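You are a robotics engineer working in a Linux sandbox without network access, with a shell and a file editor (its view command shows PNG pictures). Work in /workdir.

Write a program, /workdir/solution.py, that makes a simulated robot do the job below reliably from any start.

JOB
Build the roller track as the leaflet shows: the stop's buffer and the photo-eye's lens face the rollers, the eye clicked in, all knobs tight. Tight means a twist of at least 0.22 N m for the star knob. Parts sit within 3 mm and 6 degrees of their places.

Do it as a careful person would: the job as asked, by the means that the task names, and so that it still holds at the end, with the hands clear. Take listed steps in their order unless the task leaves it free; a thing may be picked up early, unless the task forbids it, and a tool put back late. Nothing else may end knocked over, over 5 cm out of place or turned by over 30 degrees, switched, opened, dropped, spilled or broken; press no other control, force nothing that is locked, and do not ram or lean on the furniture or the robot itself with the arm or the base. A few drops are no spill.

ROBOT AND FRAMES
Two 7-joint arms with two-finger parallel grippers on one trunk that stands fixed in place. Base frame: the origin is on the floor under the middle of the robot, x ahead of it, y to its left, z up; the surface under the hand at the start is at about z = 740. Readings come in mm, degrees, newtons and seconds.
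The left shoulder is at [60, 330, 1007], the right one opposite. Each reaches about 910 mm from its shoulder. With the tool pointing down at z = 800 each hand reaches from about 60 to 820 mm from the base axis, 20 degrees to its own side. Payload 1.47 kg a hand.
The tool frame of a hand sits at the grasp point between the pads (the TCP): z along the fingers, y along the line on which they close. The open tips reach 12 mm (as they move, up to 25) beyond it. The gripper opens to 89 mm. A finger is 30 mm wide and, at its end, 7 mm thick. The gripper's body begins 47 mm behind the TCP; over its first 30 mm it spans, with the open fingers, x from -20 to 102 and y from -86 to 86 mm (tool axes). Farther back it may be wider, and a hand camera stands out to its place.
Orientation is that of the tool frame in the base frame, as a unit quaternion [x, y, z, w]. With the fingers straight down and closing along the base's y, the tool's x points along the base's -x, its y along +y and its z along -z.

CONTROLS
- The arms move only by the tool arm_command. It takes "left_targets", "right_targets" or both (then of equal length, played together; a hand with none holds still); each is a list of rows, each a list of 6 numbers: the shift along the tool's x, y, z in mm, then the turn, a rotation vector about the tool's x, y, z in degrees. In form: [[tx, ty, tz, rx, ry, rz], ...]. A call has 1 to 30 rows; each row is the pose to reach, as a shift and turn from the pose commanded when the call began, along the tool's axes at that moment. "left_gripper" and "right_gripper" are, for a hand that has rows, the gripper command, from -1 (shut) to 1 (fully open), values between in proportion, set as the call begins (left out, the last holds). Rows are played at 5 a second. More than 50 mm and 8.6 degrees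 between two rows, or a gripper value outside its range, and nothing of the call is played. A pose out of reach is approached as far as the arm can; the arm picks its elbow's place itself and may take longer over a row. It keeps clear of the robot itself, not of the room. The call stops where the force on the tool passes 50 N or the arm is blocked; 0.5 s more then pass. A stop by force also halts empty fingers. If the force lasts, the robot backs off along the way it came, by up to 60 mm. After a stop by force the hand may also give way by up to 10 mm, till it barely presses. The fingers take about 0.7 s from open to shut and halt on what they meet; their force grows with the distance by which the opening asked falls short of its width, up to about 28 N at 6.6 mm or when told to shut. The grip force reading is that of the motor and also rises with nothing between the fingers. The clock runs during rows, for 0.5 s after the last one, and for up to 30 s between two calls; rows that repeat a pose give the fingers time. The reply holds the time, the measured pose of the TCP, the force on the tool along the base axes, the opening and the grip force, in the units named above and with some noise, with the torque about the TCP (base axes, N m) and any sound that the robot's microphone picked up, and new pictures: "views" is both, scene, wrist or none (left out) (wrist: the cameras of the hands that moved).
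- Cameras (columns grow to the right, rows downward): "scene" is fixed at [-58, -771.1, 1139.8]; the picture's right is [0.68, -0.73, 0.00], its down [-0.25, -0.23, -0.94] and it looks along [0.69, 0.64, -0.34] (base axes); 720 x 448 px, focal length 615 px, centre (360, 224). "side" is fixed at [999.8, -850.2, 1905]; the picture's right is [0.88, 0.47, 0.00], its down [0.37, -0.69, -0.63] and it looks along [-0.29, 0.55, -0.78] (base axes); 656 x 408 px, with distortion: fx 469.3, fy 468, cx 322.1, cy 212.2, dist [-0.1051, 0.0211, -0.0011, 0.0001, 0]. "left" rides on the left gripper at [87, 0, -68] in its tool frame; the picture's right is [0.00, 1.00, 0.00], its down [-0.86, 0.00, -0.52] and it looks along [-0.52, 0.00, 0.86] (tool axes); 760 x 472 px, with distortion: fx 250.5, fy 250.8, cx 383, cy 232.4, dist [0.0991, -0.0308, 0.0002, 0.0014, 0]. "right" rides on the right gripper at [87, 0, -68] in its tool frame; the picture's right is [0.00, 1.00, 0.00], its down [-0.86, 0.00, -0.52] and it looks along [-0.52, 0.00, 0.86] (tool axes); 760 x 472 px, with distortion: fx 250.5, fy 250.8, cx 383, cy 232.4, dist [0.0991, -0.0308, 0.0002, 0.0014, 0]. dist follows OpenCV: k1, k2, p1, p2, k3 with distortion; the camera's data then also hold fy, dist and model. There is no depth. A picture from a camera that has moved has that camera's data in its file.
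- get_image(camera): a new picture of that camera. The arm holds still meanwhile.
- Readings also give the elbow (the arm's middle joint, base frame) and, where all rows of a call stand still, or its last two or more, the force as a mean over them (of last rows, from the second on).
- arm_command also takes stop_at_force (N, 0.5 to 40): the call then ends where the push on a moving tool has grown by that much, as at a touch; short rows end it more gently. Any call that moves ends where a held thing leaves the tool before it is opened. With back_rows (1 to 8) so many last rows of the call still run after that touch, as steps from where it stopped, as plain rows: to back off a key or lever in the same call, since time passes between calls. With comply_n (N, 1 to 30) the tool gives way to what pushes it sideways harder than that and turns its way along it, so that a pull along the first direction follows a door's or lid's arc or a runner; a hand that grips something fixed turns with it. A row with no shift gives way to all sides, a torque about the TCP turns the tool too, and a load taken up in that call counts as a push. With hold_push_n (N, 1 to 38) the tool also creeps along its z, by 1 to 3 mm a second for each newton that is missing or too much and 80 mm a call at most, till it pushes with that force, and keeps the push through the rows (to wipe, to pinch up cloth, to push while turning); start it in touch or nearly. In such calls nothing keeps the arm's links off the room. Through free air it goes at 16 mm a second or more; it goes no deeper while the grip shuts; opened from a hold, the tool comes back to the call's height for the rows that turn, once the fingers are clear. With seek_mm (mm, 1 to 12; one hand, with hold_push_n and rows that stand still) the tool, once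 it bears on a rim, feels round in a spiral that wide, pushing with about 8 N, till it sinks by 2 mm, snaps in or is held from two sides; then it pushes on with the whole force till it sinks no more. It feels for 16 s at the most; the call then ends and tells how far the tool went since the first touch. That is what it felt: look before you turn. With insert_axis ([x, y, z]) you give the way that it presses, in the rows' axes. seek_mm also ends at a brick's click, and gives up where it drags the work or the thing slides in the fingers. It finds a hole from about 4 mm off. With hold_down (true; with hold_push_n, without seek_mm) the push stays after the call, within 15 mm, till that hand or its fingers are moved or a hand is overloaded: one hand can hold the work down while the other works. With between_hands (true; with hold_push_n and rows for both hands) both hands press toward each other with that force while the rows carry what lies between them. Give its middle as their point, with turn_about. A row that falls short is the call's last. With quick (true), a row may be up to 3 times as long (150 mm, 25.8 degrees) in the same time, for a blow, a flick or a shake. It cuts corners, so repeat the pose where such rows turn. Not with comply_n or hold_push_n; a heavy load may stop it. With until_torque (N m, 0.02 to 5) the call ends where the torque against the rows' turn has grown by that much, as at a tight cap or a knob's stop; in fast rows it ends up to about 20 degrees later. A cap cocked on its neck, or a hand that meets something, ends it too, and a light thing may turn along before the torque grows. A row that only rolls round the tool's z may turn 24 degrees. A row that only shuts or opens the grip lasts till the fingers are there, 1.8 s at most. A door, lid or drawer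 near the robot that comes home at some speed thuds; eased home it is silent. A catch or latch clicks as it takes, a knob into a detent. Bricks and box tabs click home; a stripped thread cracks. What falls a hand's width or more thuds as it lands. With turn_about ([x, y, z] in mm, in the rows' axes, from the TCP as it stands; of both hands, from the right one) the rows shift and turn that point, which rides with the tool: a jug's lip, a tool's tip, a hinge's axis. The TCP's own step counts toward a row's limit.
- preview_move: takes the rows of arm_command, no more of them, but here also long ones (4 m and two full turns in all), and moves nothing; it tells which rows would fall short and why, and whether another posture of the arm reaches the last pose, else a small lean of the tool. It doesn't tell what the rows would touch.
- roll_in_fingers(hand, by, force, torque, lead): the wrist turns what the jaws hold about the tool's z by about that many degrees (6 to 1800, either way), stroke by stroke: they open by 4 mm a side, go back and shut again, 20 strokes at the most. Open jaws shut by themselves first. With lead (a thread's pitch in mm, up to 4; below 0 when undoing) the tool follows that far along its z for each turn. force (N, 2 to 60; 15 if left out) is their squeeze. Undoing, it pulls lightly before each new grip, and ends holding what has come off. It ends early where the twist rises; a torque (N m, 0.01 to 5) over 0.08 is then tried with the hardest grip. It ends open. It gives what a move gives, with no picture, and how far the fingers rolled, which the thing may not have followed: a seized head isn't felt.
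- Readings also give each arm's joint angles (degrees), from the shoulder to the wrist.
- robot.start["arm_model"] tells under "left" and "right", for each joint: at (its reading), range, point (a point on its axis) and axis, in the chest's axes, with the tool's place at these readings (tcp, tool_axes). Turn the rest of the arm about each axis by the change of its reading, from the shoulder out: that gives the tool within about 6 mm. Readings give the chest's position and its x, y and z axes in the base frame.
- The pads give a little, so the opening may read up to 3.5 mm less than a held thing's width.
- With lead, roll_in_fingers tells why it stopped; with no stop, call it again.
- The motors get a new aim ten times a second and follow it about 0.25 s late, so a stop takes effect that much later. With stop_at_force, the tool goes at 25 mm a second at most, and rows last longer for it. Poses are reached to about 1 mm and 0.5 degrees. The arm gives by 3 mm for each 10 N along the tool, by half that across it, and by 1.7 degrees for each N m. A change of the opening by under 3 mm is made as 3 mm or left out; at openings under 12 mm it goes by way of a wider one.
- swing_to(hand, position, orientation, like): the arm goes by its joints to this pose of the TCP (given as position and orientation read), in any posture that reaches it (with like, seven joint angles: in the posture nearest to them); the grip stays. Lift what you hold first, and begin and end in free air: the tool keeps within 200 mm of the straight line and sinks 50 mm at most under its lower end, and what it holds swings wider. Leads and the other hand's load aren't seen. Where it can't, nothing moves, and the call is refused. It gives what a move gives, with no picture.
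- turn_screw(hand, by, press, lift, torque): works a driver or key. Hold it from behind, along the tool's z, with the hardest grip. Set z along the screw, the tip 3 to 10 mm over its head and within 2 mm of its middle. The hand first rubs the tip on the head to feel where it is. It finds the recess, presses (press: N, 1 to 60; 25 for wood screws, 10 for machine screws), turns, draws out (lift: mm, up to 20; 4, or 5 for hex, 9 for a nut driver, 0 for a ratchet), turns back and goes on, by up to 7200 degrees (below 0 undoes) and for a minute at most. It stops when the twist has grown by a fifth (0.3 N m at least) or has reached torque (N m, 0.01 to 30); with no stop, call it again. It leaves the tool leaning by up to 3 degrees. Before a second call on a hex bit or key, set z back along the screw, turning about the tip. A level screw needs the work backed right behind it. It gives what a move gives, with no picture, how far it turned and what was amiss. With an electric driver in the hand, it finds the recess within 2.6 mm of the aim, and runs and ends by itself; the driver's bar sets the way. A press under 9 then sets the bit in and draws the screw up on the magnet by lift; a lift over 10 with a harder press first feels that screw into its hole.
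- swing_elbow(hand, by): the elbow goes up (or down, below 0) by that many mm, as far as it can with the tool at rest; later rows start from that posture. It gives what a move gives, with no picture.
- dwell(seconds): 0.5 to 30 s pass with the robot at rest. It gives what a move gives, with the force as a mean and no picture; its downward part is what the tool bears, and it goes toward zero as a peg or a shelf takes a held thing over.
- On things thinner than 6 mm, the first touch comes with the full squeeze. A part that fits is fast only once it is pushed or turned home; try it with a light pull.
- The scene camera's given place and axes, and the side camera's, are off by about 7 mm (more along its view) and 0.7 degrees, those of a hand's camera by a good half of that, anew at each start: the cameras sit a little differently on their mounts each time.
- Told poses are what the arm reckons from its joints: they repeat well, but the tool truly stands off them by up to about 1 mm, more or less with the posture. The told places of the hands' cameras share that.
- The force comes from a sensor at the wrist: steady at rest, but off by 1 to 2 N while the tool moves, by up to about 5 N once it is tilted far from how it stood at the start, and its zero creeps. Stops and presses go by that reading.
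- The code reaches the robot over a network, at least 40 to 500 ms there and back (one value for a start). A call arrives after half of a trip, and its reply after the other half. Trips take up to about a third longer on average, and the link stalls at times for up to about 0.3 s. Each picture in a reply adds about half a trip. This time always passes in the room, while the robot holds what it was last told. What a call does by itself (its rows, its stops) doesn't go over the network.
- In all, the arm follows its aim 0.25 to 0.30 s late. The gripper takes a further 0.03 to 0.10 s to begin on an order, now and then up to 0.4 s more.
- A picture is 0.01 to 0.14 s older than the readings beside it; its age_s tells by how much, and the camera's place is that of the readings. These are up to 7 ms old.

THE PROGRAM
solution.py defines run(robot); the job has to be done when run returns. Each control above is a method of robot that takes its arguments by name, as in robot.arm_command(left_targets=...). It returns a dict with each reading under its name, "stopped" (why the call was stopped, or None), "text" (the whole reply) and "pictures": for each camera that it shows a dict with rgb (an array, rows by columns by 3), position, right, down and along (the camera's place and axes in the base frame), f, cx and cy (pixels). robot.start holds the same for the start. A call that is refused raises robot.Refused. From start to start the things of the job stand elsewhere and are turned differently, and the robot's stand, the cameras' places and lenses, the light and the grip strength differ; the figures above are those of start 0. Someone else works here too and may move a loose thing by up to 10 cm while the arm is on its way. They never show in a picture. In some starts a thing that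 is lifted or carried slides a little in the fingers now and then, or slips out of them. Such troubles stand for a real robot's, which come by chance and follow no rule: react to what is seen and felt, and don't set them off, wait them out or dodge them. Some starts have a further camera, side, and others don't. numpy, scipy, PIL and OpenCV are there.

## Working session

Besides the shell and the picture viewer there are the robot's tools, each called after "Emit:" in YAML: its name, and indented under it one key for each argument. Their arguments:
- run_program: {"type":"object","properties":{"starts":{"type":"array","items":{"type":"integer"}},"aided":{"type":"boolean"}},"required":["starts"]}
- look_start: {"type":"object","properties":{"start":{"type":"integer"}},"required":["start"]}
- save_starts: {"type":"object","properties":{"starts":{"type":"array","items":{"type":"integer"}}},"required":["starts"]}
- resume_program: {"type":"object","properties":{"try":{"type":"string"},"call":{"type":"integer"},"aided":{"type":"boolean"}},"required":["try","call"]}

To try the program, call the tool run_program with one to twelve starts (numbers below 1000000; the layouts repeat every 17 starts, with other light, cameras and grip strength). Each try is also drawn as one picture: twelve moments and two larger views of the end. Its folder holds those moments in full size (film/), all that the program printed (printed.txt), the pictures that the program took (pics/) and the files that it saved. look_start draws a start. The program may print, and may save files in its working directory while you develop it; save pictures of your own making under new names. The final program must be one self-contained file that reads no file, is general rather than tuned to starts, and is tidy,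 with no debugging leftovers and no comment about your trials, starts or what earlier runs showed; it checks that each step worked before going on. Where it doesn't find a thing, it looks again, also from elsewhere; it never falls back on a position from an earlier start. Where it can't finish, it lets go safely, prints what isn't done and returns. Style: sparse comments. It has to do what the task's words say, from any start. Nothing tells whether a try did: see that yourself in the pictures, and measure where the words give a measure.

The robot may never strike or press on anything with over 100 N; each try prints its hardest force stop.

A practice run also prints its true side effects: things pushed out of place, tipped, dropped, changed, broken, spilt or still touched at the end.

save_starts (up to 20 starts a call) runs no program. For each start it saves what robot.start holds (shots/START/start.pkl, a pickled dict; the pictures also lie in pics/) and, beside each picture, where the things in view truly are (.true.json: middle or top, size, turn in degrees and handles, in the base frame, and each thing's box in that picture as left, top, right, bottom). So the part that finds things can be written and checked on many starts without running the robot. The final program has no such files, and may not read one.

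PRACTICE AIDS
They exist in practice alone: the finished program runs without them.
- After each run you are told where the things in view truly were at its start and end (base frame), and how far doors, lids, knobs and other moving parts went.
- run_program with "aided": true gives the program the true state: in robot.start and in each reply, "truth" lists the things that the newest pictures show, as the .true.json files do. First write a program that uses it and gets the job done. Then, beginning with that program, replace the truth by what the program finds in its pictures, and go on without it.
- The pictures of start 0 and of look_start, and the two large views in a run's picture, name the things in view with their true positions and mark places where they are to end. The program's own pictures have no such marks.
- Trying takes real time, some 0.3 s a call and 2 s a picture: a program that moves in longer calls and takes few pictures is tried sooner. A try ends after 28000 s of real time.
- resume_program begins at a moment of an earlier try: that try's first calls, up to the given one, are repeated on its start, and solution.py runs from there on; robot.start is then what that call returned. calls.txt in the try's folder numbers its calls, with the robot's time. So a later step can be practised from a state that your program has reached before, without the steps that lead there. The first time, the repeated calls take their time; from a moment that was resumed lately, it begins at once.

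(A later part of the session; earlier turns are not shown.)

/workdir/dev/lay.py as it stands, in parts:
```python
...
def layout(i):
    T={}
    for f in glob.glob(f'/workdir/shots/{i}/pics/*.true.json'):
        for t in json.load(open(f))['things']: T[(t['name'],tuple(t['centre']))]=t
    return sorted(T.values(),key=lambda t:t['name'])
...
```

```bash
cd /workdir && cat src/c_vision.py
```

```text
# ---------------------------------------------------------------- pictures

CAMERA_PLACE = np.array([87.0, 0.0, -68.0])
COLOURS = {
    "bench": lambda g, b, light: (np.abs(g) < 0.08) & (np.abs(b) < 0.05),
    "blue": lambda g, b, light: b > 0.28,
    "red": lambda g, b, light: (g < -0.7) & (b > -0.14),
    "yellow": lambda g, b, light: (g > -0.55) & (b < -0.5),
    "orange": lambda g, b, light: (g < -0.48) & (b < -0.1) & (light - g > 0.8),
    "wood": lambda g, b, light: (g < -0.36) & (g > -0.85) & (b < -0.05) & (b > -0.6),
    "grey": lambda g, b, light: (g > -0.42) & (b > -0.03) & (b < 0.28) & (b - 0.5 * g > 0.075),
    "pale": lambda g, b, light: (g > -0.42) & (g < -0.12) & (np.abs(b - 0.05) < 0.18) & (light > 0.12),
    "dark": lambda g, b, light: (g > -0.42) & (b > 0) & (b < 0.28) & (b - 0.5 * g > 0.11) & (light < 0.4),
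}


def paint(canvas, points, value):
    cv2.fillConvexPoly(canvas, cv2.convexHull(np.round(points * 4).astype(np.int32)), value, shift=2)


def grown(image, radius):
    return cv2.dilate(image, cv2.getStructuringElement(cv2.MORPH_ELLIPSE, (2 * radius + 1,) * 2))


def sample(image, points, method=cv2.INTER_NEAREST):
    points = np.atleast_3d(points.T).T.astype(np.float32)
    return cv2.remap(image, points[..., 0], points[..., 1], method)


class View:
    """One picture of a hand camera, freed of its distortion."""

    def __init__(self, arm, picture):
        self.arm, self.tool, self.width = arm, arm.pose, arm.width
        self.told = shift(apply(arm.pose, CAMERA_PLACE))
        self.told[:3, :3] = np.c_[picture["right"], picture["down"], picture["along"]]
        f, cx, cy = picture["f"], picture["cx"], picture["cy"]
        lens = np.array([[f, 0, cx], [0, picture.get("fy", f), cy], [0, 0, 1]])
        self.lens = np.array([[1.06 * f, 0, cx], [0, 1.06 * f, cy], [0, 0, 1]])
        rows, columns = picture["rgb"].shape[:2]
        us, vs = cv2.initUndistortRectifyMap(lens, np.array(picture.get("dist", np.zeros(5))), None,
                                             self.lens, (columns, rows), cv2.CV_32F)
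        self.rgb = cv2.remap(picture["rgb"], us, vs, cv2.INTER_CUBIC)
        self.inside = (us > 2) & (us < columns - 3) & (vs > 2) & (vs < rows - 3)
        self.inside[[0, 1, -2, -1]] = self.inside[:, [0, 1, -2, -1]] = False
        self.place(10)
        self.tones, self.masks = self.against_bench(), {}

    def place(self, margin=4):
        """Takes over the arm's camera calibration and masks out the hand."""
        self.pose = self.told @ self.arm.mount
        hand = self.silhouette(hand_shape(self.width), self.tool)
        self.open = (self.inside & (grown(hand, margin) == 0)).astype(np.uint8)

    def against_bench(self):
        """Greenness, blueness and brightness of each pixel, compared with the bench top."""
        red, green, blue = cv2.split(np.log(cv2.GaussianBlur(self.rgb.astype(np.float32), (0, 0), 0.8) + 4))
        tones = np.stack([green - red, blue - green, np.maximum(np.maximum(red, green), blue)], axis=-1)
        bench = (tones[..., 0] > 0.17) & (np.abs(tones[..., 1] + 0.04) < 0.1) & (self.open > 0)
        if bench.sum() > 5000:
            self.arm.bench_tone = np.median(tones[bench], axis=0)
        return (tones - self.arm.bench_tone).astype(np.float16)

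    def coloured(self, colour):
        if colour not in self.masks:
            self.masks[colour] = COLOURS[colour](*np.moveaxis(self.tones.astype(np.float32), -1, 0)).astype(np.uint8)
        return self.masks[colour]

    def project(self, points):
        local = (points - self.pose[:3, 3]) @ self.pose[:3, :3]
        return (local / np.maximum(local[..., 2:], 1)) @ self.lens[:2].T

    def sees(self, points):
        return sample(self.open, self.project(points))[0] > 0

    def silhouette(self, shape, pose):
        canvas = np.zeros(self.inside.shape, np.uint8)
        for solid in shape.solids:
            points = apply(pose, solid)
            points = points[(points - self.pose[:3, 3]) @ self.pose[:3, 2] > 8]
            if len(points) > 2:
                paint(canvas, self.project(points), 1)
        return canvas

    def visible_edges(self, body, others):
        eye = self.pose[:3, 3]
        own_eye = apply(inv(body.pose), eye)
        points, tangents = body.kind.shape.outline(own_eye)
        shown = self.sees(apply(body.pose, points))
        shown[shown] = ~body.kind.shape.hides(points[shown], own_eye, -0.3)
        points, tangents = apply(body.pose, points[shown]), tangents[shown] @ body.pose[:3, :3].T
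        across = np.cross(unit(points - eye), tangents)
        shown = norm(across) > 0.35
        for other in others:
            if other is not body and shown.any():
                back = inv(other.pose)
                shown[shown] = ~other.kind.shape.hides(apply(back, points[shown]), apply(back, eye), 1.2)
        return points[shown], tangents[shown], unit(across[shown])

    def match(self, body, others, reach):
        """Model edge points, their pixel gradients, and the offset and strength of the nearest image edge."""
        points, tangents, across = self.visible_edges(body, others)
        if not len(points):
            return points, across, np.zeros(0), np.zeros(0)
        pixels = self.project(points)
        along = unit(self.project(points + 0.1 * tangents) - pixels)
        normal = along[:, ::-1] * [-1, 1]
        gradient = across * dot(self.project(points + 0.1 * across) - pixels, normal)[:, None] * 10
        steps = np.arange(-reach - 1.5, reach + 1.6, 0.5)
        line = pixels[:, None] + steps[:, None] * normal[:, None]
        profile = sum(sample(self.rgb, line + k * along[:, None], cv2.INTER_LINEAR).astype(np.float32)
                      for k in (-1, 0, 1)) / 3
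        edge = norm(profile[:, 2:] - profile[:, :-2])
        peak = (edge[:, 1:-1] >= edge[:, 2:]) & (edge[:, 1:-1] >= edge[:, :-2])
        merit = np.sqrt(edge[:, 1:-1]) * peak * np.exp(-0.5 * (steps[2:-2] / (0.6 * reach)) ** 2)
        if reach > 4:
            own = sample(self.coloured(body.kind.colour), line).astype(np.float32)
            merit *= 0.4 + np.abs(cv2.Sobel(cv2.blur(own, (5, 1)), -1, 1, 0, ksize=1))[:, 2:-2] * 2.5
        best = merit.argmax(1)
        before, top, after = (edge[np.arange(len(best)), best + k] for k in range(3))
        offset = steps[2:-2][best] + 0.25 * (before - after) / np.minimum(before - 2 * top + after, -1e-3)
        return points, gradient, np.clip(offset, -reach, reach), np.clip((top - 4) / 8, 0, 1) * (merit.max(1) > 0)


def motion_columns(points, gradient, centre, axes):
    return np.c_[gradient @ axes, np.radians(np.cross(points - centre, gradient)) @ axes]


def robust_step(jacobian, offset, weight, sigma, so_far, reach):
    step = np.zeros(len(sigma))
    for _ in range(6):
        w = 0.5 * weight / (1 + ((offset - jacobian @ step) / (0.25 * reach)) ** 2)
        step = np.linalg.solve(jacobian.T @ (jacobian * w[:, None]) + np.diag(1 / sigma ** 2),
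                               jacobian.T @ (w * offset) - so_far / sigma ** 2)
    return step


def fit(body, views, others, sigma, reaches=(6, 4, 2.5, 2), axes=np.eye(3)):
    """Moves the body onto the image edges; gives the share and count of its edge points found there."""
    so_far, score, count = np.zeros(6), 0.0, 0
    for reach in reaches:
        points, gradient, offset, weight = map(np.concatenate, zip(*[v.match(body, others, reach) for v in views]))
        count = len(points)
        if count < 12:
            return 0.0, count
        centre = body.middle()
        jacobian = motion_columns(points, gradient, centre, axes)
        step = robust_step(jacobian, offset, weight, np.array(sigma, float), so_far, reach)
        so_far += step
        body.pose = shift(axes @ step[:3]) @ about(centre, turn(axes @ step[3:])) @ body.pose
        score = np.mean(weight * np.exp(-0.5 * (offset - jacobian @ step) ** 2))
    return score, count


def calibrate(frame, views, others, reaches):
    """Finds the frame and the true mounting of the cameras together."""
    arms = list(dict.fromkeys(view.arm for view in views))
    first = 6 + 6 * len(arms)
    sigma = np.r_[20, 20, 0.3, 0.02, 0.02, 5, np.tile([8, 8, 8, 0.7, 0.7, 0.7], len(arms)), [0.4] * 3 * len(views)]
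    total = np.zeros(len(sigma))
    for reach in reaches:
        rows = []
        for i, view in enumerate(views):
            points, gradient, offset, weight = view.match(frame, others, reach)
            jacobian, column = np.zeros((len(points), len(sigma))), 6 + 6 * arms.index(view.arm)
            jacobian[:, :6] = motion_columns(points, gradient, frame.pose[:3, 3], np.eye(3))
            jacobian[:, column:column + 6] = -motion_columns(points, gradient, view.pose[:3, 3], view.pose[:3, :3])
            jacobian[:, first + 3 * i:first + 3 * i + 3] = -gradient
            rows.append((jacobian, offset, weight))
        jacobian, offset, weight = map(np.concatenate, zip(*rows))
        step = robust_step(jacobian, offset, weight, sigma, total, reach)
        total += step
        frame.pose = shift(step[:3]) @ about(frame.pose[:3, 3], turn(step[3:6])) @ frame.pose
        for arm, change in zip(arms, step[6:first].reshape(-1, 6)):
            arm.mount = arm.mount @ shift(change[:3]) @ turn(change[3:])
        for view, slack in zip(views, total[first:].reshape(-1, 3)):
            view.pose = shift(slack) @ view.told @ view.arm.mount
    log("calibrated", total[6:first], np.std(total[first:].reshape(-1, 3), 0))  # dev
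    for view in views:
        view.place()
    return np.mean(weight * np.exp(-0.5 * (offset - jacobian @ step) ** 2))


# ---------------------------------------------------------------- finding things

WORK_AREA = (np.array([210.0, -720.0]), np.array([1110.0, 720.0]))
CELL = 3.0


def plan_view(views, masks, area, height):
    """From +1 where the views show the mask at that height to -1 where they show something else."""
    xs, ys = np.meshgrid(*[np.arange(low, high, CELL) for low, high in zip(*area)])
    points = np.stack([xs, ys, np.full(xs.shape, height)], axis=-1)
    total, weights = np.zeros(xs.shape), np.full(xs.shape, 0.02)
    for view, mask in zip(views, masks):
        ray = unit(points - view.pose[:3, 3])
        value = sample(mask, view.project(points), cv2.INTER_LINEAR)
        weight = ray[..., 2] ** 2 * (ray @ view.pose[:3, 2] > 0.2)
        total += weight * value
        weights += weight * np.abs(value)
    return (total / weights).astype(np.float32)


def stencil(kind, pose, height):
    """+1 spread over the part's section at that height and -1 over a band around it."""
    half = int(norm(apply(pose, kind.cloud)[:, :2]).max() / CELL) + 5
    inside = np.zeros((2 * half + 1,) * 2, np.uint8)
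    for solid in kind.shape.solids:
        points = apply(pose, solid)
        if points[:, 2].min() < height < points[:, 2].max():
            paint(inside, points[:, :2] / CELL + half, 1)
    band = grown(inside, 3) - grown(inside, 1)
    return (inside / max(inside.sum(), 1) - band / max(band.sum(), 1)).astype(np.float32)


def hunches(kind, rest, views, masks, area, most):
    """Poses at which the colours suggest the part."""
    points = apply(rest, kind.cloud)
    rest = shift(-apply(rest, kind.middle) * [1, 1, 0]) @ rest
    low = points[:, 2].min()
    levels = [low + share * (kind.height or np.ptp(points[:, 2])) for share in (0.25, 0.88)]
    plans = [plan_view(views, masks, area, level) for level in levels]
    upright = kind.axis is not None and abs(rest[2, :3] @ kind.axis) > 0.99
    step = np.clip(400 / np.ptp(points[:, :2], axis=0).max(), 2, 15)
    yaws = [0] if upright else np.arange(*(kind.yaws if rest[2, 2] > 0.8 else (0, 360)), step)
    best, best_yaw = np.full(plans[0].shape, -1.0, np.float32), np.zeros(plans[0].shape)
    for yaw in yaws:
        response = sum(cv2.filter2D(plan, -1, stencil(kind, turn(Z * yaw) @ rest, level),
                                    borderType=cv2.BORDER_CONSTANT) for plan, level in zip(plans, levels)) / 4
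        best_yaw[response > best] = yaw
        best = np.maximum(best, response)
    rows, columns = np.nonzero((best == grown(best, 5)) & (best > 0.22))
    return [(best[r, c], shift(area[0] + CELL * np.array([c, r]), 0) @ turn(Z * best_yaw[r, c]) @ rest)
            for r, c in sorted(zip(rows, columns), key=lambda cell: -best[cell])[:most]]


def nearest_views(views, point, count=4):
    seeing = [view for view in views if view.sees(point + 12 * np.array([X, Y, -X, -Y])).sum() > 1]
    return sorted(seeing, key=lambda view: norm(view.pose[:3, 3] - point))[:count]


def resting_slack(kind):
    return [6, 6, 4, 2, 2, 8] if kind in (STEEL, RUBBER) else [6, 6, 0.3, 0.1, 0.1, 10]


def find(kind, views, known, wanted, area=WORK_AREA, rests=None):
    """The most likely bodies of a kind among what the known ones leave unexplained."""
    masks = []
    for view in views:
        free = view.open.copy()
        for body in known:
            if body.kind is not RACK:
                free[view.silhouette(body.kind.shape, body.pose) > 0] = 0
        masks.append(np.where(view.coloured(kind.colour), 1, -1).astype(np.float32) * free)
    candidates = []
    for rest in kind.rests if rests is None else rests:
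        for hunch, pose in hunches(kind, rest, views, masks, area, wanted + 2):
            centre = apply(pose, kind.middle)
            near = views if kind in (FRAME, LEAFLET, RACK) else nearest_views(views, centre)
            for guess in kind.guesses if near else ():
                body = Body(kind, about(pose[:3, 3], turn(Z * guess)) @ pose)
                score, count = fit(body, near, known, resting_slack(kind), (8, 5, 3, 2))
                log("   ?", kind.name, body.middle(), "hunch", hunch, "fit", score, count)  # dev
                if score > 0.42 and score + hunch > 0.85:
                    candidates.append((score + 0.5 * hunch, body))
    found = []
    for _, body in sorted(candidates, key=lambda c: -c[0]):
        if len(found) < wanted and not any(overlap(body, other) for other in known + found):
            found.append(body)
    return found


def overlap(a, b):
    local = apply(inv(b.pose), a.middle())
    return any(np.all((local > solid.min(0) - 4) & (local < solid.max(0) + 4)) for solid in b.kind.shape.solids)


def orient_eye(eye, views, others):
    """Turns the eye's model so that its lens and dark lamp lie where they are seen; tells if that is sure."""
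    marks = (((0, -15, 33.7), (0, -15, 12.3), -Y, (3, 0, 4), 1.0), ((0, -5.5, 46), (0, 10.5, 46), Z, (0.8, 0.8, 0), 0.7))
    options = []
    for twin in spins(Z, 180, (0, 180)):
        pose, support = eye.pose @ about(EYE.middle, twin), []
        for (spot, plain, normal, size, dark), view in product(marks, views):
            patch = np.array(list(product((-1, 0, 1), repeat=3))) * size
            points = apply(pose, np.vstack([spot + patch, plain + patch]))
            camera = view.pose[:3, 3]
            facing = unit(camera - points[13]) @ pose[:3, :3] @ normal
            hidden = any(b.kind.shape.hides(apply(inv(b.pose), points), apply(inv(b.pose), camera), 1).any()
                         for b in others if b is not eye)
            sharp = facing * max(size) ** 0.5 * 250 / norm(camera - points[13])
            if sharp > 0.55 and view.sees(points).all() and not hidden:
                green = sample(view.rgb, view.project(points), cv2.INTER_LINEAR)[0, :, 1] + 4.0
                contrast = np.log(green[27:].mean() / green[:27].mean()) / dark
                support.append(min(sharp, 1.5) * (np.clip(contrast, -0.5, 1) - 0.35))
        options.append((sum(support), pose))
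    options.sort(key=lambda option: -option[0])
    log("  eye support", np.array([o[0] for o in options]))  # dev
    eye.pose = options[0][1]
    return options[0][0] > 0.3 and options[0][0] - options[1][0] > 0.4
```

```bash
cd /workdir && cat src/d_arm.py dev/build.py dev/head.py dev/tail.py dev/x1.py dev/rec.py dev/off.py dev/pics.py
```

```text
# ---------------------------------------------------------------- arms

UPPER_ARM, FOREARM, WRIST = (293.0, 52.5), (342.5, 77.5), (247.0, 76.0)
FULL_OPEN = 88.7


class Arm:
    def __init__(self, robot, name):
        self.robot, self.name = robot, name
        self.side = 1 if name == "left" else -1
        self.signs = np.array([-self.side, 1] * 3 + [-self.side])
        self.shoulder = np.add(robot.start["chest position"], robot.start["arm_model"][name]["point"][0])
        self.mount, self.bench_tone = np.eye(4), np.array([0.31, -0.03, 4.7])
        self.read(robot.start)
        self.aim = self.pose

    def read(self, reply):
        self.reply = reply
        self.pose = shift(reply[self.name + "_position"])
        self.pose[:3, :3] = Rotation.from_quat(reply[self.name + "_orientation"]).as_matrix()
        self.joints = np.array(reply[self.name + "_joint angles"]) * self.signs
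        self.width = reply[self.name + "_gripper_width"]
        self.force = np.array(reply.get(self.name + "_mean force", reply[self.name + "_force"]), float)
        self.torque = np.array(reply[self.name + "_wrist_torque"], float)

    def solve(self, poses):
        """Joint angles with the arm in the plane of the tool's axis, and the reach that is left."""
        axis = poses[..., :3, 2]
        flange = poses[..., :3, 3] - WRIST[0] * axis - self.shoulder
        out = unit(flange - dot(flange, axis)[..., None] * axis)
        wrist = flange - WRIST[1] * out
        upper, fore = np.hypot(*UPPER_ARM), np.hypot(*FOREARM)
        span = np.clip(norm(wrist), 100, upper + fore - 0.1)
        back = np.degrees(np.arccos((upper ** 2 + span ** 2 - fore ** 2) / (2 * upper * span))
                          + np.arctan2(UPPER_ARM[1], UPPER_ARM[0]))
        ahead = np.degrees(np.arccos((fore ** 2 + span ** 2 - upper ** 2) / (2 * fore * span))
                           + np.arctan2(FOREARM[1], FOREARM[0]))
        pitch = np.degrees(np.arctan2(norm(wrist[..., :2]), wrist[..., 2]))
        bend = np.degrees(np.arctan2(dot(wrist, out), dot(wrist, axis)))
        joints = [bearing(wrist), pitch - back, 0 * span, back + ahead, 0 * span, bend - ahead,
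                  angle_about(axis, out, poses[..., :3, 0])]
        return np.stack(joints, axis=-1), upper + fore - norm(wrist)

    def strain(self, poses):
        """How awkward the poses are for the arm; infinite where it cannot take them."""
        joints, spare = self.solve(poses)
        across = np.cross(Z, unit((poses[..., :3, 3] - self.shoulder) * [1, 1, 0]))
        sideways, roll = np.abs(dot(poses[..., :3, 2], across)), np.abs(joints[..., 6])
        fine = (spare > 4) & (joints[..., 3] < 168) & (sideways < 0.7) & (roll < 150)
        cost = (np.maximum(30 - spare, 0) / 12) ** 2 + (roll / 125) ** 4 + (sideways / 0.4) ** 2
        return np.where(fine, cost + (np.maximum(20 - joints[..., 5], 0) / 30) ** 2, np.inf)

    def in_reach(self, pose):
        """The pose, drawn toward the shoulder as far as needed."""
        inward = unit((self.shoulder - pose[:3, 3]) * [1, 1, 0])
        while self.solve(pose)[1] < 4 and dot(self.shoulder - pose[:3, 3], inward) > 300:
            pose = shift(3 * inward) @ pose
        return pose

    def send(self, rows, grip=None, **options):
        if grip is not None:
            options[self.name + "_gripper"] = float(np.clip(2 * grip / FULL_OPEN - 1, -1, 1))
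        options[self.name + "_targets"] = np.round(rows, 3).tolist()
        self.read(self.robot.arm_command(**options))
        return self.reply["stopped"]

    def expect(self, pose):
        """Keeps track of the commanded pose, which stops and short reaches reset unseen."""
        axes = self.pose[:3, :3]
        give = axes @ (axes.T @ self.force * [0.15, 0.15, 0.3])
        rest = shift(-give) @ self.pose
        off, twist = (pose - rest)[:3, 3], rotvec_of(inv(rest) @ pose)
        slack = 0.5 + 2 * norm(self.torque)
        self.aim = (shift(off * min(1, 1.5 / max(norm(off), 1e-6))) @ rest
                    @ turn(twist * min(1, slack / max(norm(twist), 1e-6))))

    def follow(self, poses, **options):
        """Plays the poses as rows; tells whether all were played."""
        for first in range(0, len(poses), 20):
            batch = poses[first:first + 20]
            steps = [inv(self.aim) @ pose for pose in batch]
            if self.send([np.r_[step[:3, 3], rotvec_of(step)] for step in steps], **options):
                self.expect(min(batch, key=lambda pose: norm((pose - self.pose)[:3].ravel())))
                log("  stop", self.name, self.reply["stopped"][:70], self.pose[:3, 3], self.force)  # dev
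                return False
            self.expect(batch[-1])
        return True

    def line(self, start, goal, step):
        count = int(max(norm((goal - start)[:3, 3]) / step, norm(rotvec_of(inv(start) @ goal)) / 8)) + 1
        return [blend(start, goal, (i + 1) / count) for i in range(count)]

    def move(self, goal, step=40, rest=1, **options):
        return self.follow(self.line(self.aim, goal, step) + [goal] * rest, **options)

    def grip(self, width, rows=2):
        self.follow([self.aim] * rows, grip=width)

    def sweep(self, start, goal):
        """A straight way that turns the hand the way round that its last joint allows."""
        (lean0, yaw0), (lean1, yaw1) = lean_and_yaw(start), lean_and_yaw(goal)
        here, there = self.solve(np.array([start, goal]))[0]
        expected = (there - here) @ [1, 0, 0, 0, 0, 0, -1]
        yaw = expected + wrap(yaw1 - yaw0 - expected)
        travel = (goal - start)[:3, 3]
        count = int(max(norm(travel) / 38, (abs(yaw) + norm(lean1 - lean0)) / 8)) + 1
        return [shift(start[:3, 3] + travel * s) @ turn(lean0 + (lean1 - lean0) * s)
                @ turn(Z * (yaw0 + yaw * s)) @ DOWN for s in np.linspace(0, 1, count + 1)[1:]]

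    def swing(self, goal):
        """Goes to a pose in free air and takes the elbow-up posture there."""
        try:
            self.read(self.robot.swing_to(
                hand=self.name, position=goal[:3, 3].tolist(),
                orientation=Rotation.from_matrix(goal[:3, :3]).as_quat().tolist(),
                like=(self.solve(goal)[0] * self.signs).tolist()))
        except self.robot.Refused as refusal:
            log("  swing refused", refusal)  # dev
            return False
        self.expect(goal)
        return True

    def home(self):
        return tool_pose([370, 400 * self.side, 1000], 180, 15)


import sys,glob,re
mode=sys.argv[1]; extra=sys.argv[2:]
src=''.join(open(f).read() for f in sorted(glob.glob('/workdir/src/*.py')))
if mode=='final':
    src='\n'.join(l for l in src.split('\n') if not l.endswith('# dev'))
    src=src.replace(' as refusal:',':')
    open('/workdir/solution.py','w').write(src.rstrip()+'\n')
else:
    src=open('/workdir/dev/head.py').read()+src+''.join(open(f).read() for f in extra)
    open('/workdir/dev/sol.py','w').write(src)
    if mode=='dev': open('/workdir/solution.py','w').write(src+open('/workdir/dev/tail.py').read())
import numpy as np
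np.set_printoptions(precision=2, suppress=True, linewidth=220)
LOG = []
def log(*a):
    s = ' '.join(f'{x:.2f}' if isinstance(x, (float, np.floating)) else str(x) for x in a)
    for f in LOG: f(s)


import pickle as _pk, time as _tm, traceback as _tb
class _Rec:
    def __init__(s, robot):
        s.r = robot; s.Refused = robot.Refused; s.start = robot.start; s.n = 0; s.t = robot.start.get('time', 0)
        s.f = open('rec.pkl', 'wb'); s.dump('start', {}, robot.start)
    def dump(s, name, kw, r):
        if isinstance(r, dict):
            r = dict(r); r['pictures'] = {k: dict(v, rgb=cv2.imencode('.png', v['rgb'])[1] if name == 'start' and 0 else None) for k, v in (r.get('pictures') or {}).items()}
        _pk.dump((s.n, name, kw, r), s.f); s.f.flush()
    def __getattr__(s, name):
        def call(**kw):
            s.n += 1
            try: r = getattr(s.r, name)(**kw)
            except s.Refused as e:
                s.dump(name, kw, str(e)); raise
            s.t = r.get('time', s.t); s.dump(name, kw, r); return r
        return call
_run = run
def run(robot):
    cv2.setNumThreads(1)
    rec = _Rec(robot); f = open('log.txt', 'w')
    LOG[:] = [lambda s: (f.write(f'[{rec.n} {rec.t:.0f}] {s}\n'), f.flush())]
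    try: _run(rec)
    except Exception:
        log(_tb.format_exc()); print(_tb.format_exc()[-700:])
    log('end cpu', _tm.process_time())
def run(robot):
    arms=[Arm(robot,n) for n in('left','right')]
    fr=[t for t in robot.start['truth'] if t['name']=='track frame'][0]
    cx,cy=fr['centre'][0]-23,fr['centre'][1]
    def rep(a,g,tag):
        log(tag,a.name,g[:3,3],'err',(a.pose-g)[:3,3],'q',a.joints,'ik',a.solve(g)[0].round(),a.solve(g)[1],a.reply['stopped'] or '')
    for a in arms:
        g=a.home(); a.swing(g); rep(a,g,'home'); log(a.reply['text'][:300])
    for a in arms:
        s=a.side
        for g in [tool_pose([430,400*s,960],180,25),tool_pose([630,400*s,950],180,28),tool_pose([470,130*s,960],180-20*s,25),
                  tool_pose([cx-40,cy+s*60,940],90*s,10),tool_pose([cx-40,cy+s*120,940],-90*s,10),tool_pose([cx,cy+s*40,920],180-25*s,25),
                  tool_pose([cx+60,cy+s*100,900],180-25*s,30),a.home()]:
            g=a.in_reach(g)
            a.follow(a.sweep(a.aim,g)+[g]); rep(a,g,'go'); robot.get_image(camera=a.name)
import pickle,cv2,glob,os,numpy as np
def load(run,rgb=True):
    out=[]; f=open(f'{run}/rec.pkl','rb'); files={}
    for p in sorted(glob.glob(f'{run}/pics/*.png'),key=lambda p:int(os.path.basename(p).split('_')[0])): files.setdefault(p.split('_')[-1][:-4],[]).append(p)
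    while True:
        try: n,name,kw,r=pickle.load(f)
        except Exception: break
        if isinstance(r,dict):
            for k,v in r['pictures'].items():
                v['file']=files[k].pop(0) if files.get(k) else None
                if rgb and v['file']: v['rgb']=np.ascontiguousarray(cv2.imread(v['file'])[...,::-1])
        out.append((n,name,kw,r))
    return out
def mont(ims,path='/workdir/v/a.png',cols=2,scale=1):
    ims=list(ims)
    while len(ims)%cols: ims.append(np.zeros_like(ims[0]))
    o=np.vstack([np.hstack(ims[j:j+cols]) for j in range(0,len(ims),cols)])
    cv2.imwrite(path,cv2.resize(o,None,fx=scale,fy=scale,interpolation=cv2.INTER_AREA if scale<1 else cv2.INTER_CUBIC))
from rec import *
import sol
from sol import *
cv2.setNumThreads(1)
def views_of(run,toldcam=False):
    R=load(run)
    class Rb: start=R[0][3]
    arms={n:Arm(Rb,n) for n in('left','right')}; V=[]
    for n,name,kw,r in R[1:]:
        if not isinstance(r,dict): continue
        if 'left_position' in r:
            for a in arms.values(): a.read(r)
        for cam,p in r['pictures'].items():
            if cam in arms:
                v=View(arms[cam],p); v.n=n; V.append(v)
                if toldcam: v.told[:3,3]=p['position']; v.place()
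    return arms,V,R[0][3].get('truth')
def draw(v,bodies,z=1,others=None,mask=True):
    im=cv2.resize(v.rgb[...,::-1],None,fx=z,fy=z,interpolation=cv2.INTER_CUBIC)
    if mask:
        c,_=cv2.findContours(cv2.resize(v.open,None,fx=z,fy=z,interpolation=0),cv2.RETR_LIST,cv2.CHAIN_APPROX_NONE); cv2.drawContours(im,c,-1,(0,255,255),1)
    for b in bodies:
        P=v.visible_edges(b,bodies if others is None else others)[0]
        for x,y in (v.project(P)+.5)*z-.5: im[int(round(y)):int(round(y))+1+(z>1),int(round(x)):int(round(x))+1+(z>1)]=(255,0,255) if 'rubber' in getattr(b.kind,'name','') or 'eye' in getattr(b.kind,'name','') else (0,0,255)
    return im
import sys,glob,cv2,os
from rec import mont,load
os.system('rm -f /workdir/v/a.png')
R=load(sys.argv[1],False); ims=[]
for a in sys.argv[2].split(','):
    n,_,_,r=[x for x in R if x[0]>=int(a) and isinstance(x[3],dict) and x[3]['pictures']][0]
    im=cv2.imread(list(r['pictures'].values())[0]['file']); cv2.putText(im,str(n),(5,25),0,.8,(0,0,255),2); ims.append(im)
mont(ims,cols=min(2,len(ims)),scale=float(sys.argv[3]) if len(sys.argv)>3 else 1)
```

```bash
cd /workdir && cat dev/prep.py dev/t.py dev/lay.py; ls runs/006_start34 runs/006_start34/pics | head -60; python3 dev/lay.py 2>/dev/null | head -60
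```

```text
from off import *
def K(name,shape,mid): return type('K',(),dict(name=name,shape=shape,middle=np.array(mid,float),colour='grey'))
KS={'track frame':K('frame',frame_shape(),(0,0,0)),'steel roller':K('steel',roller_shape(),(0,0,0)),'rubber roller':K('rubber',roller_shape(),(0,0,0)),'end stop':K('stop',stop_shape(),(0,0,33)),
 'guide rail':K('rail',rail_shape(),(0,0,0)),'spacer':K('spacer',spacer_shape(),(0,0,0)),'photo-eye':K('eye',eye_shape(),(0,0,23)),'star knob':K('knob',knob_shape(),(0,0,15))}
def prep(run):
    arms,V,T=views_of(run); B=[]
    for t in T:
        k=KS[t['name']]; P=shift(t['centre'])@turn(Z*t['yaw'])
        if k.name=='frame': P=shift(t['centre'][:2],BENCH)@turn(Z*t['yaw'])@shift(0,-23,0)
        if k.name=='eye': P=P@turn(X*90)@turn(Z*90)
        if k.name!='frame': P=P@shift(-k.middle)
        B.append(Body(k,P))
    calibrate(B[0],V,B,(14,10,7,4,2.5,2))
    for b in B[1:]:
        c=apply(b.pose,b.kind.middle); P0=b.pose
        vs=sorted([v for v in V if v.sees(c[None])[0]],key=lambda v:norm(v.pose[:3,3]-c))[:5]; b.vs=vs; b.score=(0,0)
        if not vs: continue
        best=None
        for a in (range(0,180,10) if b.kind.name=='eye' else range(0,51,10) if b.kind.name=='knob' else (0,180) if b.kind.name=='stop' else (0,)):
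            b.pose=about(c,turn(Z*a))@P0
            s=fit(b,vs,B,[5,5,3,1 if b.kind.name in('steel','rubber') else .1,3 if b.kind.name in('steel','rubber') else .1,10])
            if best is None or s[0]>best[0][0]: best=(s,b.pose,a)
        b.score,b.pose,b.a=best; b.d=apply(b.pose,b.kind.middle)-c
    return arms,V,B
if __name__=='__main__':
    out={}
    for run in sorted(glob.glob('/workdir/runs/006*')):
        arms,V,B=prep(run); out[run]=([a.mount for a in arms.values()],[(b.kind.name,b.pose,0) for b in B])
        for b in B[1:]:
            if b.score[1]: out.setdefault(b.kind.name,[]).append(np.r_[b.score[0],b.d,b.a])
    for k,v in out.items():
        if k[0]!='/': v=np.array(v); print(k,len(v),'score',v[:,0].min().round(2),v[:,0].mean().round(2),'d',v[:,1:4].mean(0),v[:,1:4].std(0),v[:,4] if k in('stop','eye') else '')
    pickle.dump(out,open('prep.pkl','wb'))
import dims
from dims import *
KN={k.name:k for k in (FRAME,RACK,LEAFLET)+PARTS}; dims.KN=KN
D2=pickle.load(open('det.pkl','rb'))
for (V,B),run in zip(W,sorted(glob.glob('/workdir/runs/006*'))):
    f=B[0]; B[:]=[Body(KN[n],P) for n,P,_ in D2[run][1] if n!='leaflet']; B[0].pose=f.pose
    m=[np.where(v.coloured('pale'),1,-1).astype(np.float32)*v.open for v in V]
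    h,P=hunches(LEAFLET,LEAFLET.rests[0],V,m,(f.pose[:2,3]+[150,-200],f.pose[:2,3]+[420,200]),1)[0]
    b=Body(LEAFLET,P); s=fit(b,V,B,[6,6,1,.1,4,5],(14,10,6,4,3)); B.append(b); print(round(h,2),s,P[:3,3],b.pose[:3,3],b.pose[:3,3]-f.pose[:3,3],np.degrees(np.arccos(b.pose[2,2])).round(1),bearing(b.pose[:,0]).round())
def rack(L,l,a,b,h,t):
    s=Shape(6.); s.box((-l,l),(-a,a),(0,t))
    for k in(-1,1): s.box((-L,L),(k*a,k*b),(0,h))
    return s
opt(['roller rack'],rack,dict(L=150.,l=149.,a=80.,b=92.,h=34.,t=8.),[5,5,.01,.01,.01,3],z=740,reaches=(8,6,4,3,2.5,2))
ims=[]
for i in(0,1,7): V,B=W[i]; ims+=[draw(V[1],B[-1:]+B[1:2],others=B),draw(V[14],B[-1:])]
mont(ims)
import json,glob,pickle,numpy as np
def layout(i):
    T={}
    for f in glob.glob(f'/workdir/shots/{i}/pics/*.true.json'):
        for t in json.load(open(f))['things']: T[(t['name'],tuple(t['centre']))]=t
    return sorted(T.values(),key=lambda t:t['name'])
if __name__=='__main__':
  import cv2
  ims=[]
  for i in range(17):
    im=np.full((400,290,3),255,np.uint8)
    def px(x,y): return (int((x-200)*.33),int((620-y)*.32))
    for t in layout(i):
        c=np.array(t['centre'][:2]); a=np.radians(t['yaw']); s=t['size']
        if t['name']=='photo-eye': s=[30,46]
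        R=np.array([[np.cos(a),-np.sin(a)],[np.sin(a),np.cos(a)]])
        P=np.array([px(*(c+R@[u*s[0]/2,v*s[1]/2])) for u,v in((1,1),(1,-1),(-1,-1),(-1,1))])
        col={'track frame':(200,100,0),'steel roller':(120,120,120),'rubber roller':(0,0,255),'end stop':(0,200,220),'guide rail':(180,180,180),'spacer':(0,160,0),'photo-eye':(0,120,255),'star knob':(0,0,0)}.get(t['name'],(255,0,255))
        if t['name']=='track frame': cv2.polylines(im,[P],True,col,1)
        else: cv2.fillPoly(im,[P],col)
    for sy in(-330,330): cv2.circle(im,px(60,sy),int(710*.325),(255,150,255),1)
    cv2.putText(im,str(i),(3,15),0,.6,(0,0,255),2); im[:,-1]=0; im[-1]=0
    ims.append(im)
  ims.append(ims[0]*0)
  cv2.imwrite('/workdir/v/a.png',np.vstack([np.hstack(ims[j:j+6]) for j in range(0,18,6)]))
  print([len(layout(i)) for i in range(17)])
runs/006_start34:
calls.txt
film
film.png
log.txt
pics
printed.txt
rec.pkl
solution.py

runs/006_start34/pics:
000_left.json
000_left.png
000_right.json
000_right.png
000_scene.json
000_scene.png
000_side.json
000_side.png
005_left.json
005_left.png
007_left.json
007_left.png
010_left.json
010_left.png
012_left.json
012_left.png
016_left.json
016_left.png
019_left.json
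019_left.png
021_left.json
021_left.png
024_left.json
024_left.png
026_right.json
026_right.png
028_right.json
028_right.png
031_right.json
031_right.png
033_right.json
033_right.png
037_right.json
037_right.png
040_right.json
040_right.png
042_right.json
042_right.png
045_right.json
045_right.png
[16, 16, 16, 16, 16, 16, 16, 16, 16, 16, 16, 16, 16, 16, 16, 16, 16]
```

View /workdir/start0/pics/000_side.png

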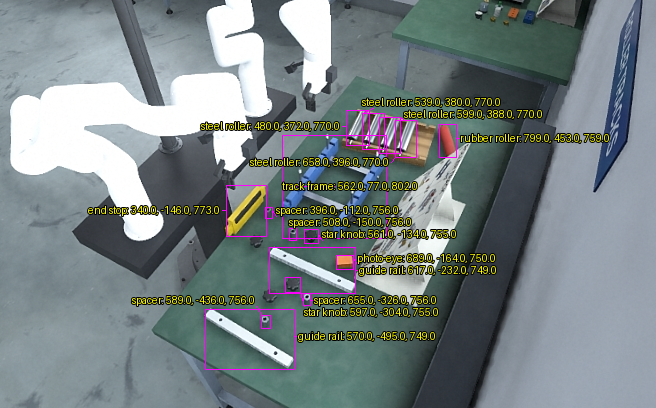

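View /workdir/start0/pics/000_scene.png

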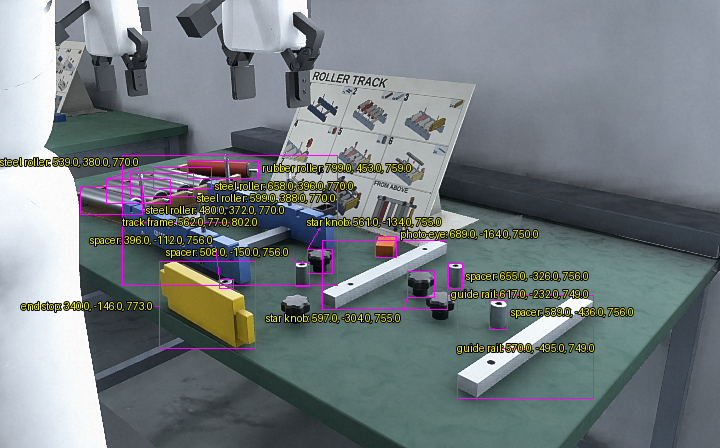

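View /workdir/v/a.png

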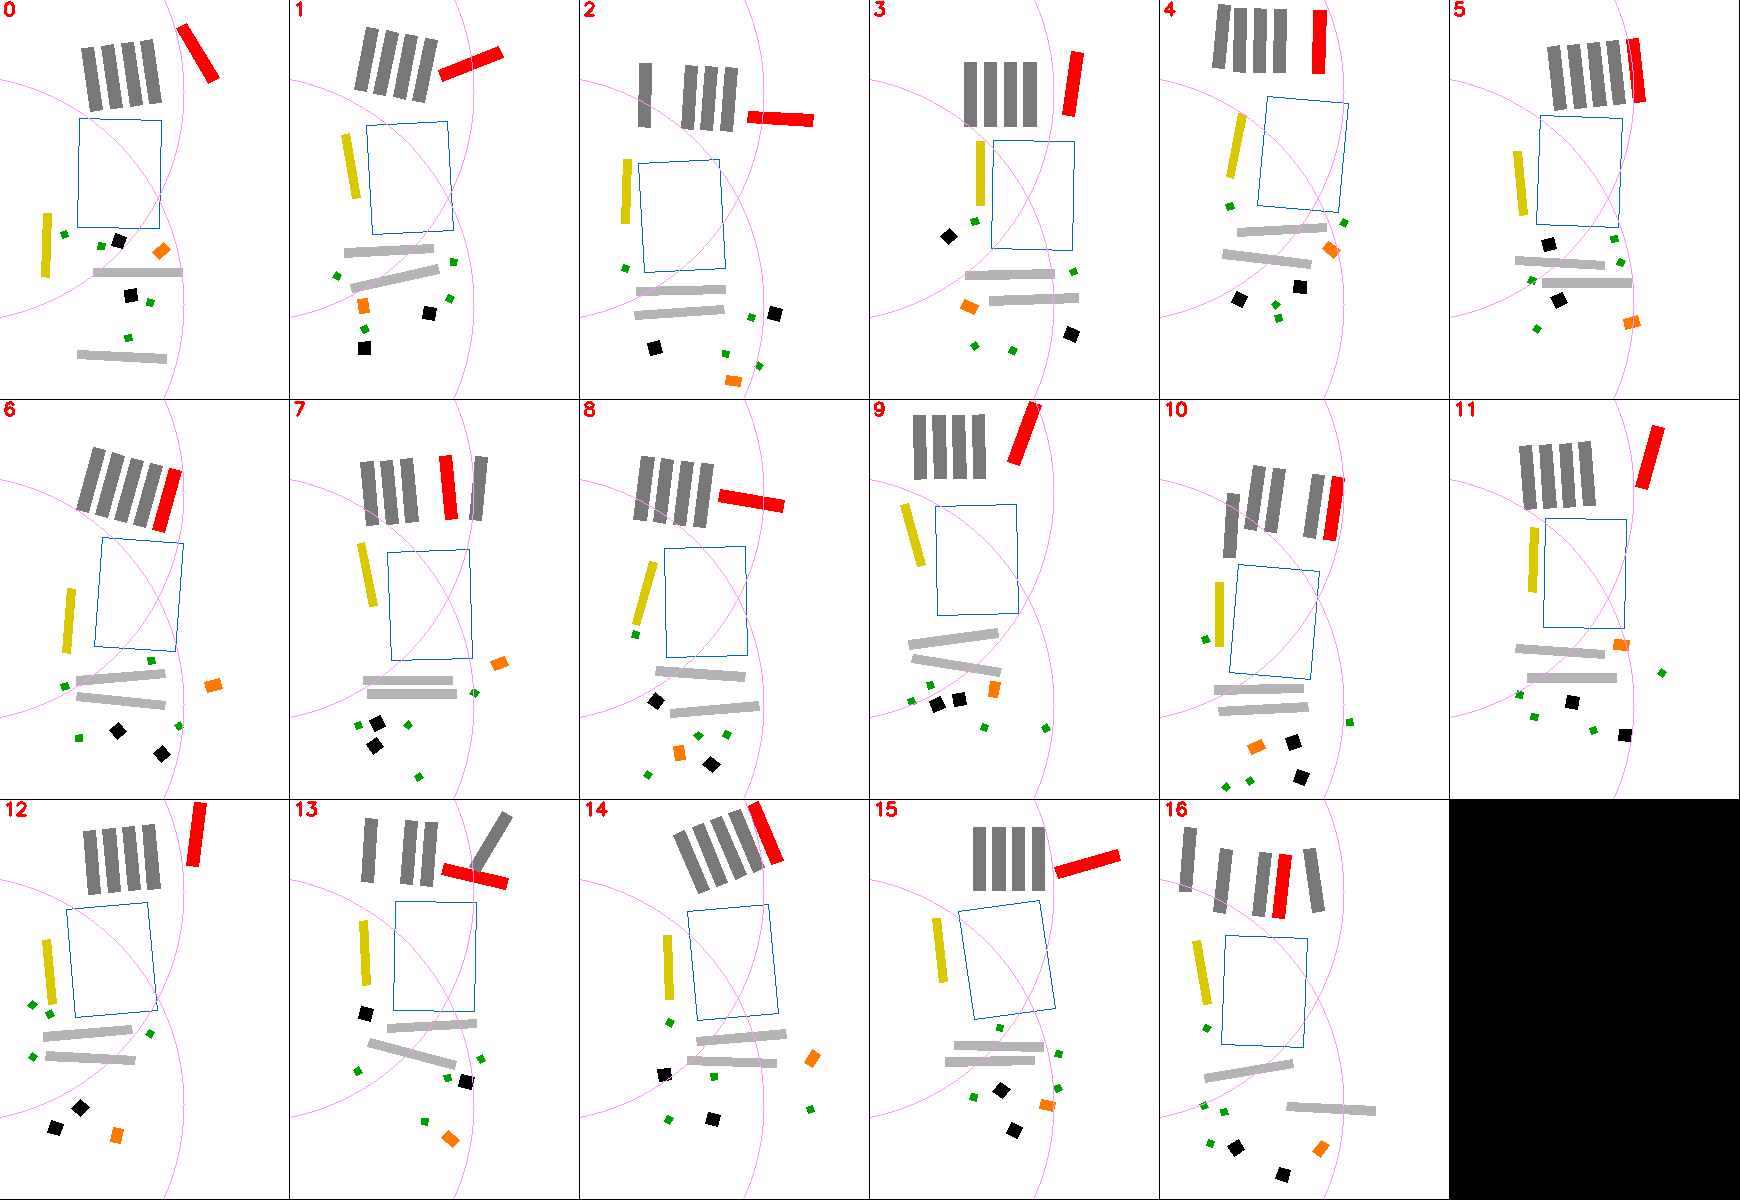

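```bash
cd /workdir && python3 - <<'E'
import sys; sys.path.insert(0,'dev')
from lay import layout
for i in range(17):
    L=layout(i); f=[t for t in L if t['name']=='track frame'][0]
    print(i,f['centre'],f['yaw'],[ (t['name'][:3],t['centre'][:2],t['yaw']) for t in L if t['name'] in('rubber roller','photo-eye','end stop')])
E
cat runs/006_start34/calls.txt | head -30; cat runs/006_start34/log.txt | head -12
```

```text
0 [562.0, 77.0, 802.0] -91.0 [('end', [340.0, -146.0], 178.0), ('pho', [689.0, -164.0], -47.0), ('rub', [799.0, 453.0], -150.0)]
1 [564.0, 64.0, 802.0] -87.0 [('end', [385.0, 101.0], 9.0), ('pho', [422.0, -336.0], 7.0), ('rub', [748.0, 419.0], -68.0)]
2 [509.0, -55.0, 802.0] -87.0 [('end', [341.0, 22.0], 178.0), ('pho', [665.0, -571.0], 83.0), ('rub', [808.0, 249.0], -93.0)]
3 [694.0, 10.0, 802.0] -91.0 [('end', [536.0, 77.0], 0.0), ('pho', [501.0, -339.0], 66.0), ('rub', [814.0, 358.0], 172.0)]
4 [634.0, 137.0, 802.0] -95.0 [('end', [431.0, 164.0], -11.0), ('pho', [719.0, -160.0], -132.0), ('rub', [683.0, 489.0], -1.0)]
5 [592.0, 84.0, 802.0] -92.0 [('end', [413.0, 47.0], 5.0), ('pho', [751.0, -388.0], -74.0), ('rub', [763.0, 400.0], 6.0)]
6 [621.0, 12.0, 802.0] -94.0 [('end', [409.0, -71.0], -4.0), ('pho', [847.0, -272.0], -74.0), ('rub', [706.0, 306.0], -15.0)]
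7 [625.0, -21.0, 802.0] -88.0 [('end', [434.0, 74.0], 11.0), ('pho', [835.0, -204.0], -68.0), ('rub', [681.0, 347.0], 5.0)]
8 [582.0, -11.0, 802.0] -89.0 [('end', [396.0, 15.0], 165.0), ('pho', [502.0, -483.0], 7.0), ('rub', [720.0, 304.0], -100.0)]
9 [524.0, 120.0, 802.0] -89.0 [('end', [330.0, 198.0], 15.0), ('pho', [576.0, -285.0], -8.0), ('rub', [668.0, 516.0], 160.0)]
10 [547.0, -73.0, 802.0] -95.0 [('end', [379.0, -50.0], 0.0), ('pho', [492.0, -465.0], -66.0), ('rub', [727.0, 280.0], -8.0)]
11 [609.0, 78.0, 802.0] -91.0 [('end', [453.0, 120.0], 179.0), ('pho', [720.0, -146.0], 86.0), ('rub', [807.0, 440.0], 165.0)]
12 [538.0, 120.0, 802.0] -85.0 [('end', [350.0, 83.0], 5.0), ('pho', [555.0, -429.0], -12.0), ('rub', [795.0, 512.0], 173.0)]
13 [640.0, 131.0, 802.0] -91.0 [('end', [427.0, 142.0], 3.0), ('pho', [686.0, -440.0], 46.0), ('rub', [761.0, 381.0], 76.0)]
14 [664.0, 112.0, 802.0] -85.0 [('end', [469.0, 96.0], 2.0), ('pho', [905.0, -188.0], 147.0), ('rub', [761.0, 516.0], 22.0)]
15 [615.0, 120.0, 802.0] -82.0 [('end', [412.0, 150.0], 6.0), ('pho', [738.0, -334.0], -102.0), ('rub', [860.0, 420.0], -74.0)]
16 [517.0, 21.0, 802.0] -92.0 [('end', [327.0, 81.0], -170.0), ('pho', [689.0, -470.0], 143.0), ('rub', [570.0, 350.0], -6.0)]
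1 3.6 s swing_to
2 7.0 s swing_to
3 8.3 s arm_command
4 8.6 s get_image
5 11.0 s arm_command
6 11.3 s get_image
7 14.2 s arm_command
8 14.5 s get_image
9 18.0 s arm_command
10 18.2 s get_image
11 23.1 s arm_command
12 25.3 s arm_command
13 25.6 s get_image
14 30.5 s arm_command
15 30.8 s get_image
16 32.5 s arm_command
17 32.7 s get_image
18 35.6 s arm_command
19 35.9 s get_image
20 37.4 s arm_command
21 37.6 s get_image
22 40.0 s arm_command
23 40.2 s get_image
24 43.1 s arm_command
25 43.4 s get_image
26 47.0 s arm_command
27 47.2 s get_image
28 52.2 s arm_command
29 54.3 s arm_command
30 54.6 s get_image
[1 4] home left [ 370.  400. 1000.] err [ 0.3  0.1 -0.8] q [ 13.1 -44.4   1.7 152.7  -3.   57.   15.5] ik [ 17. -44.   0. 153.   0.  57.  13.] 368.62 
[1 4] time: 3.6
left_position: [370.3, 400.1, 999.2]
left_orientation: [0.991, 0.002, 0.131, 0.0]
left_force: [0.0, 0.0, -0.1]
left_wrist_torque: [0.01, -0.01, 0.0]
left_gripper_width: 88.7
left_grip_force: 0.1
left_joint angles: [-13.1, -44.4, -1.7, 152.7, 3.0, 57.0, -15.5]
left_elbow: [-103.1, 294.0, 12
[2 7] home right [ 370. -400. 1000.] err [-0.2  0.1 -0.3] q [-13.1 -44.4  -1.7 152.7   3.   57.2 -15.5] ik [-17. -44.   0. 153.   0.  57. -13.] 368.66 
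[2 7] time: 7.0
```

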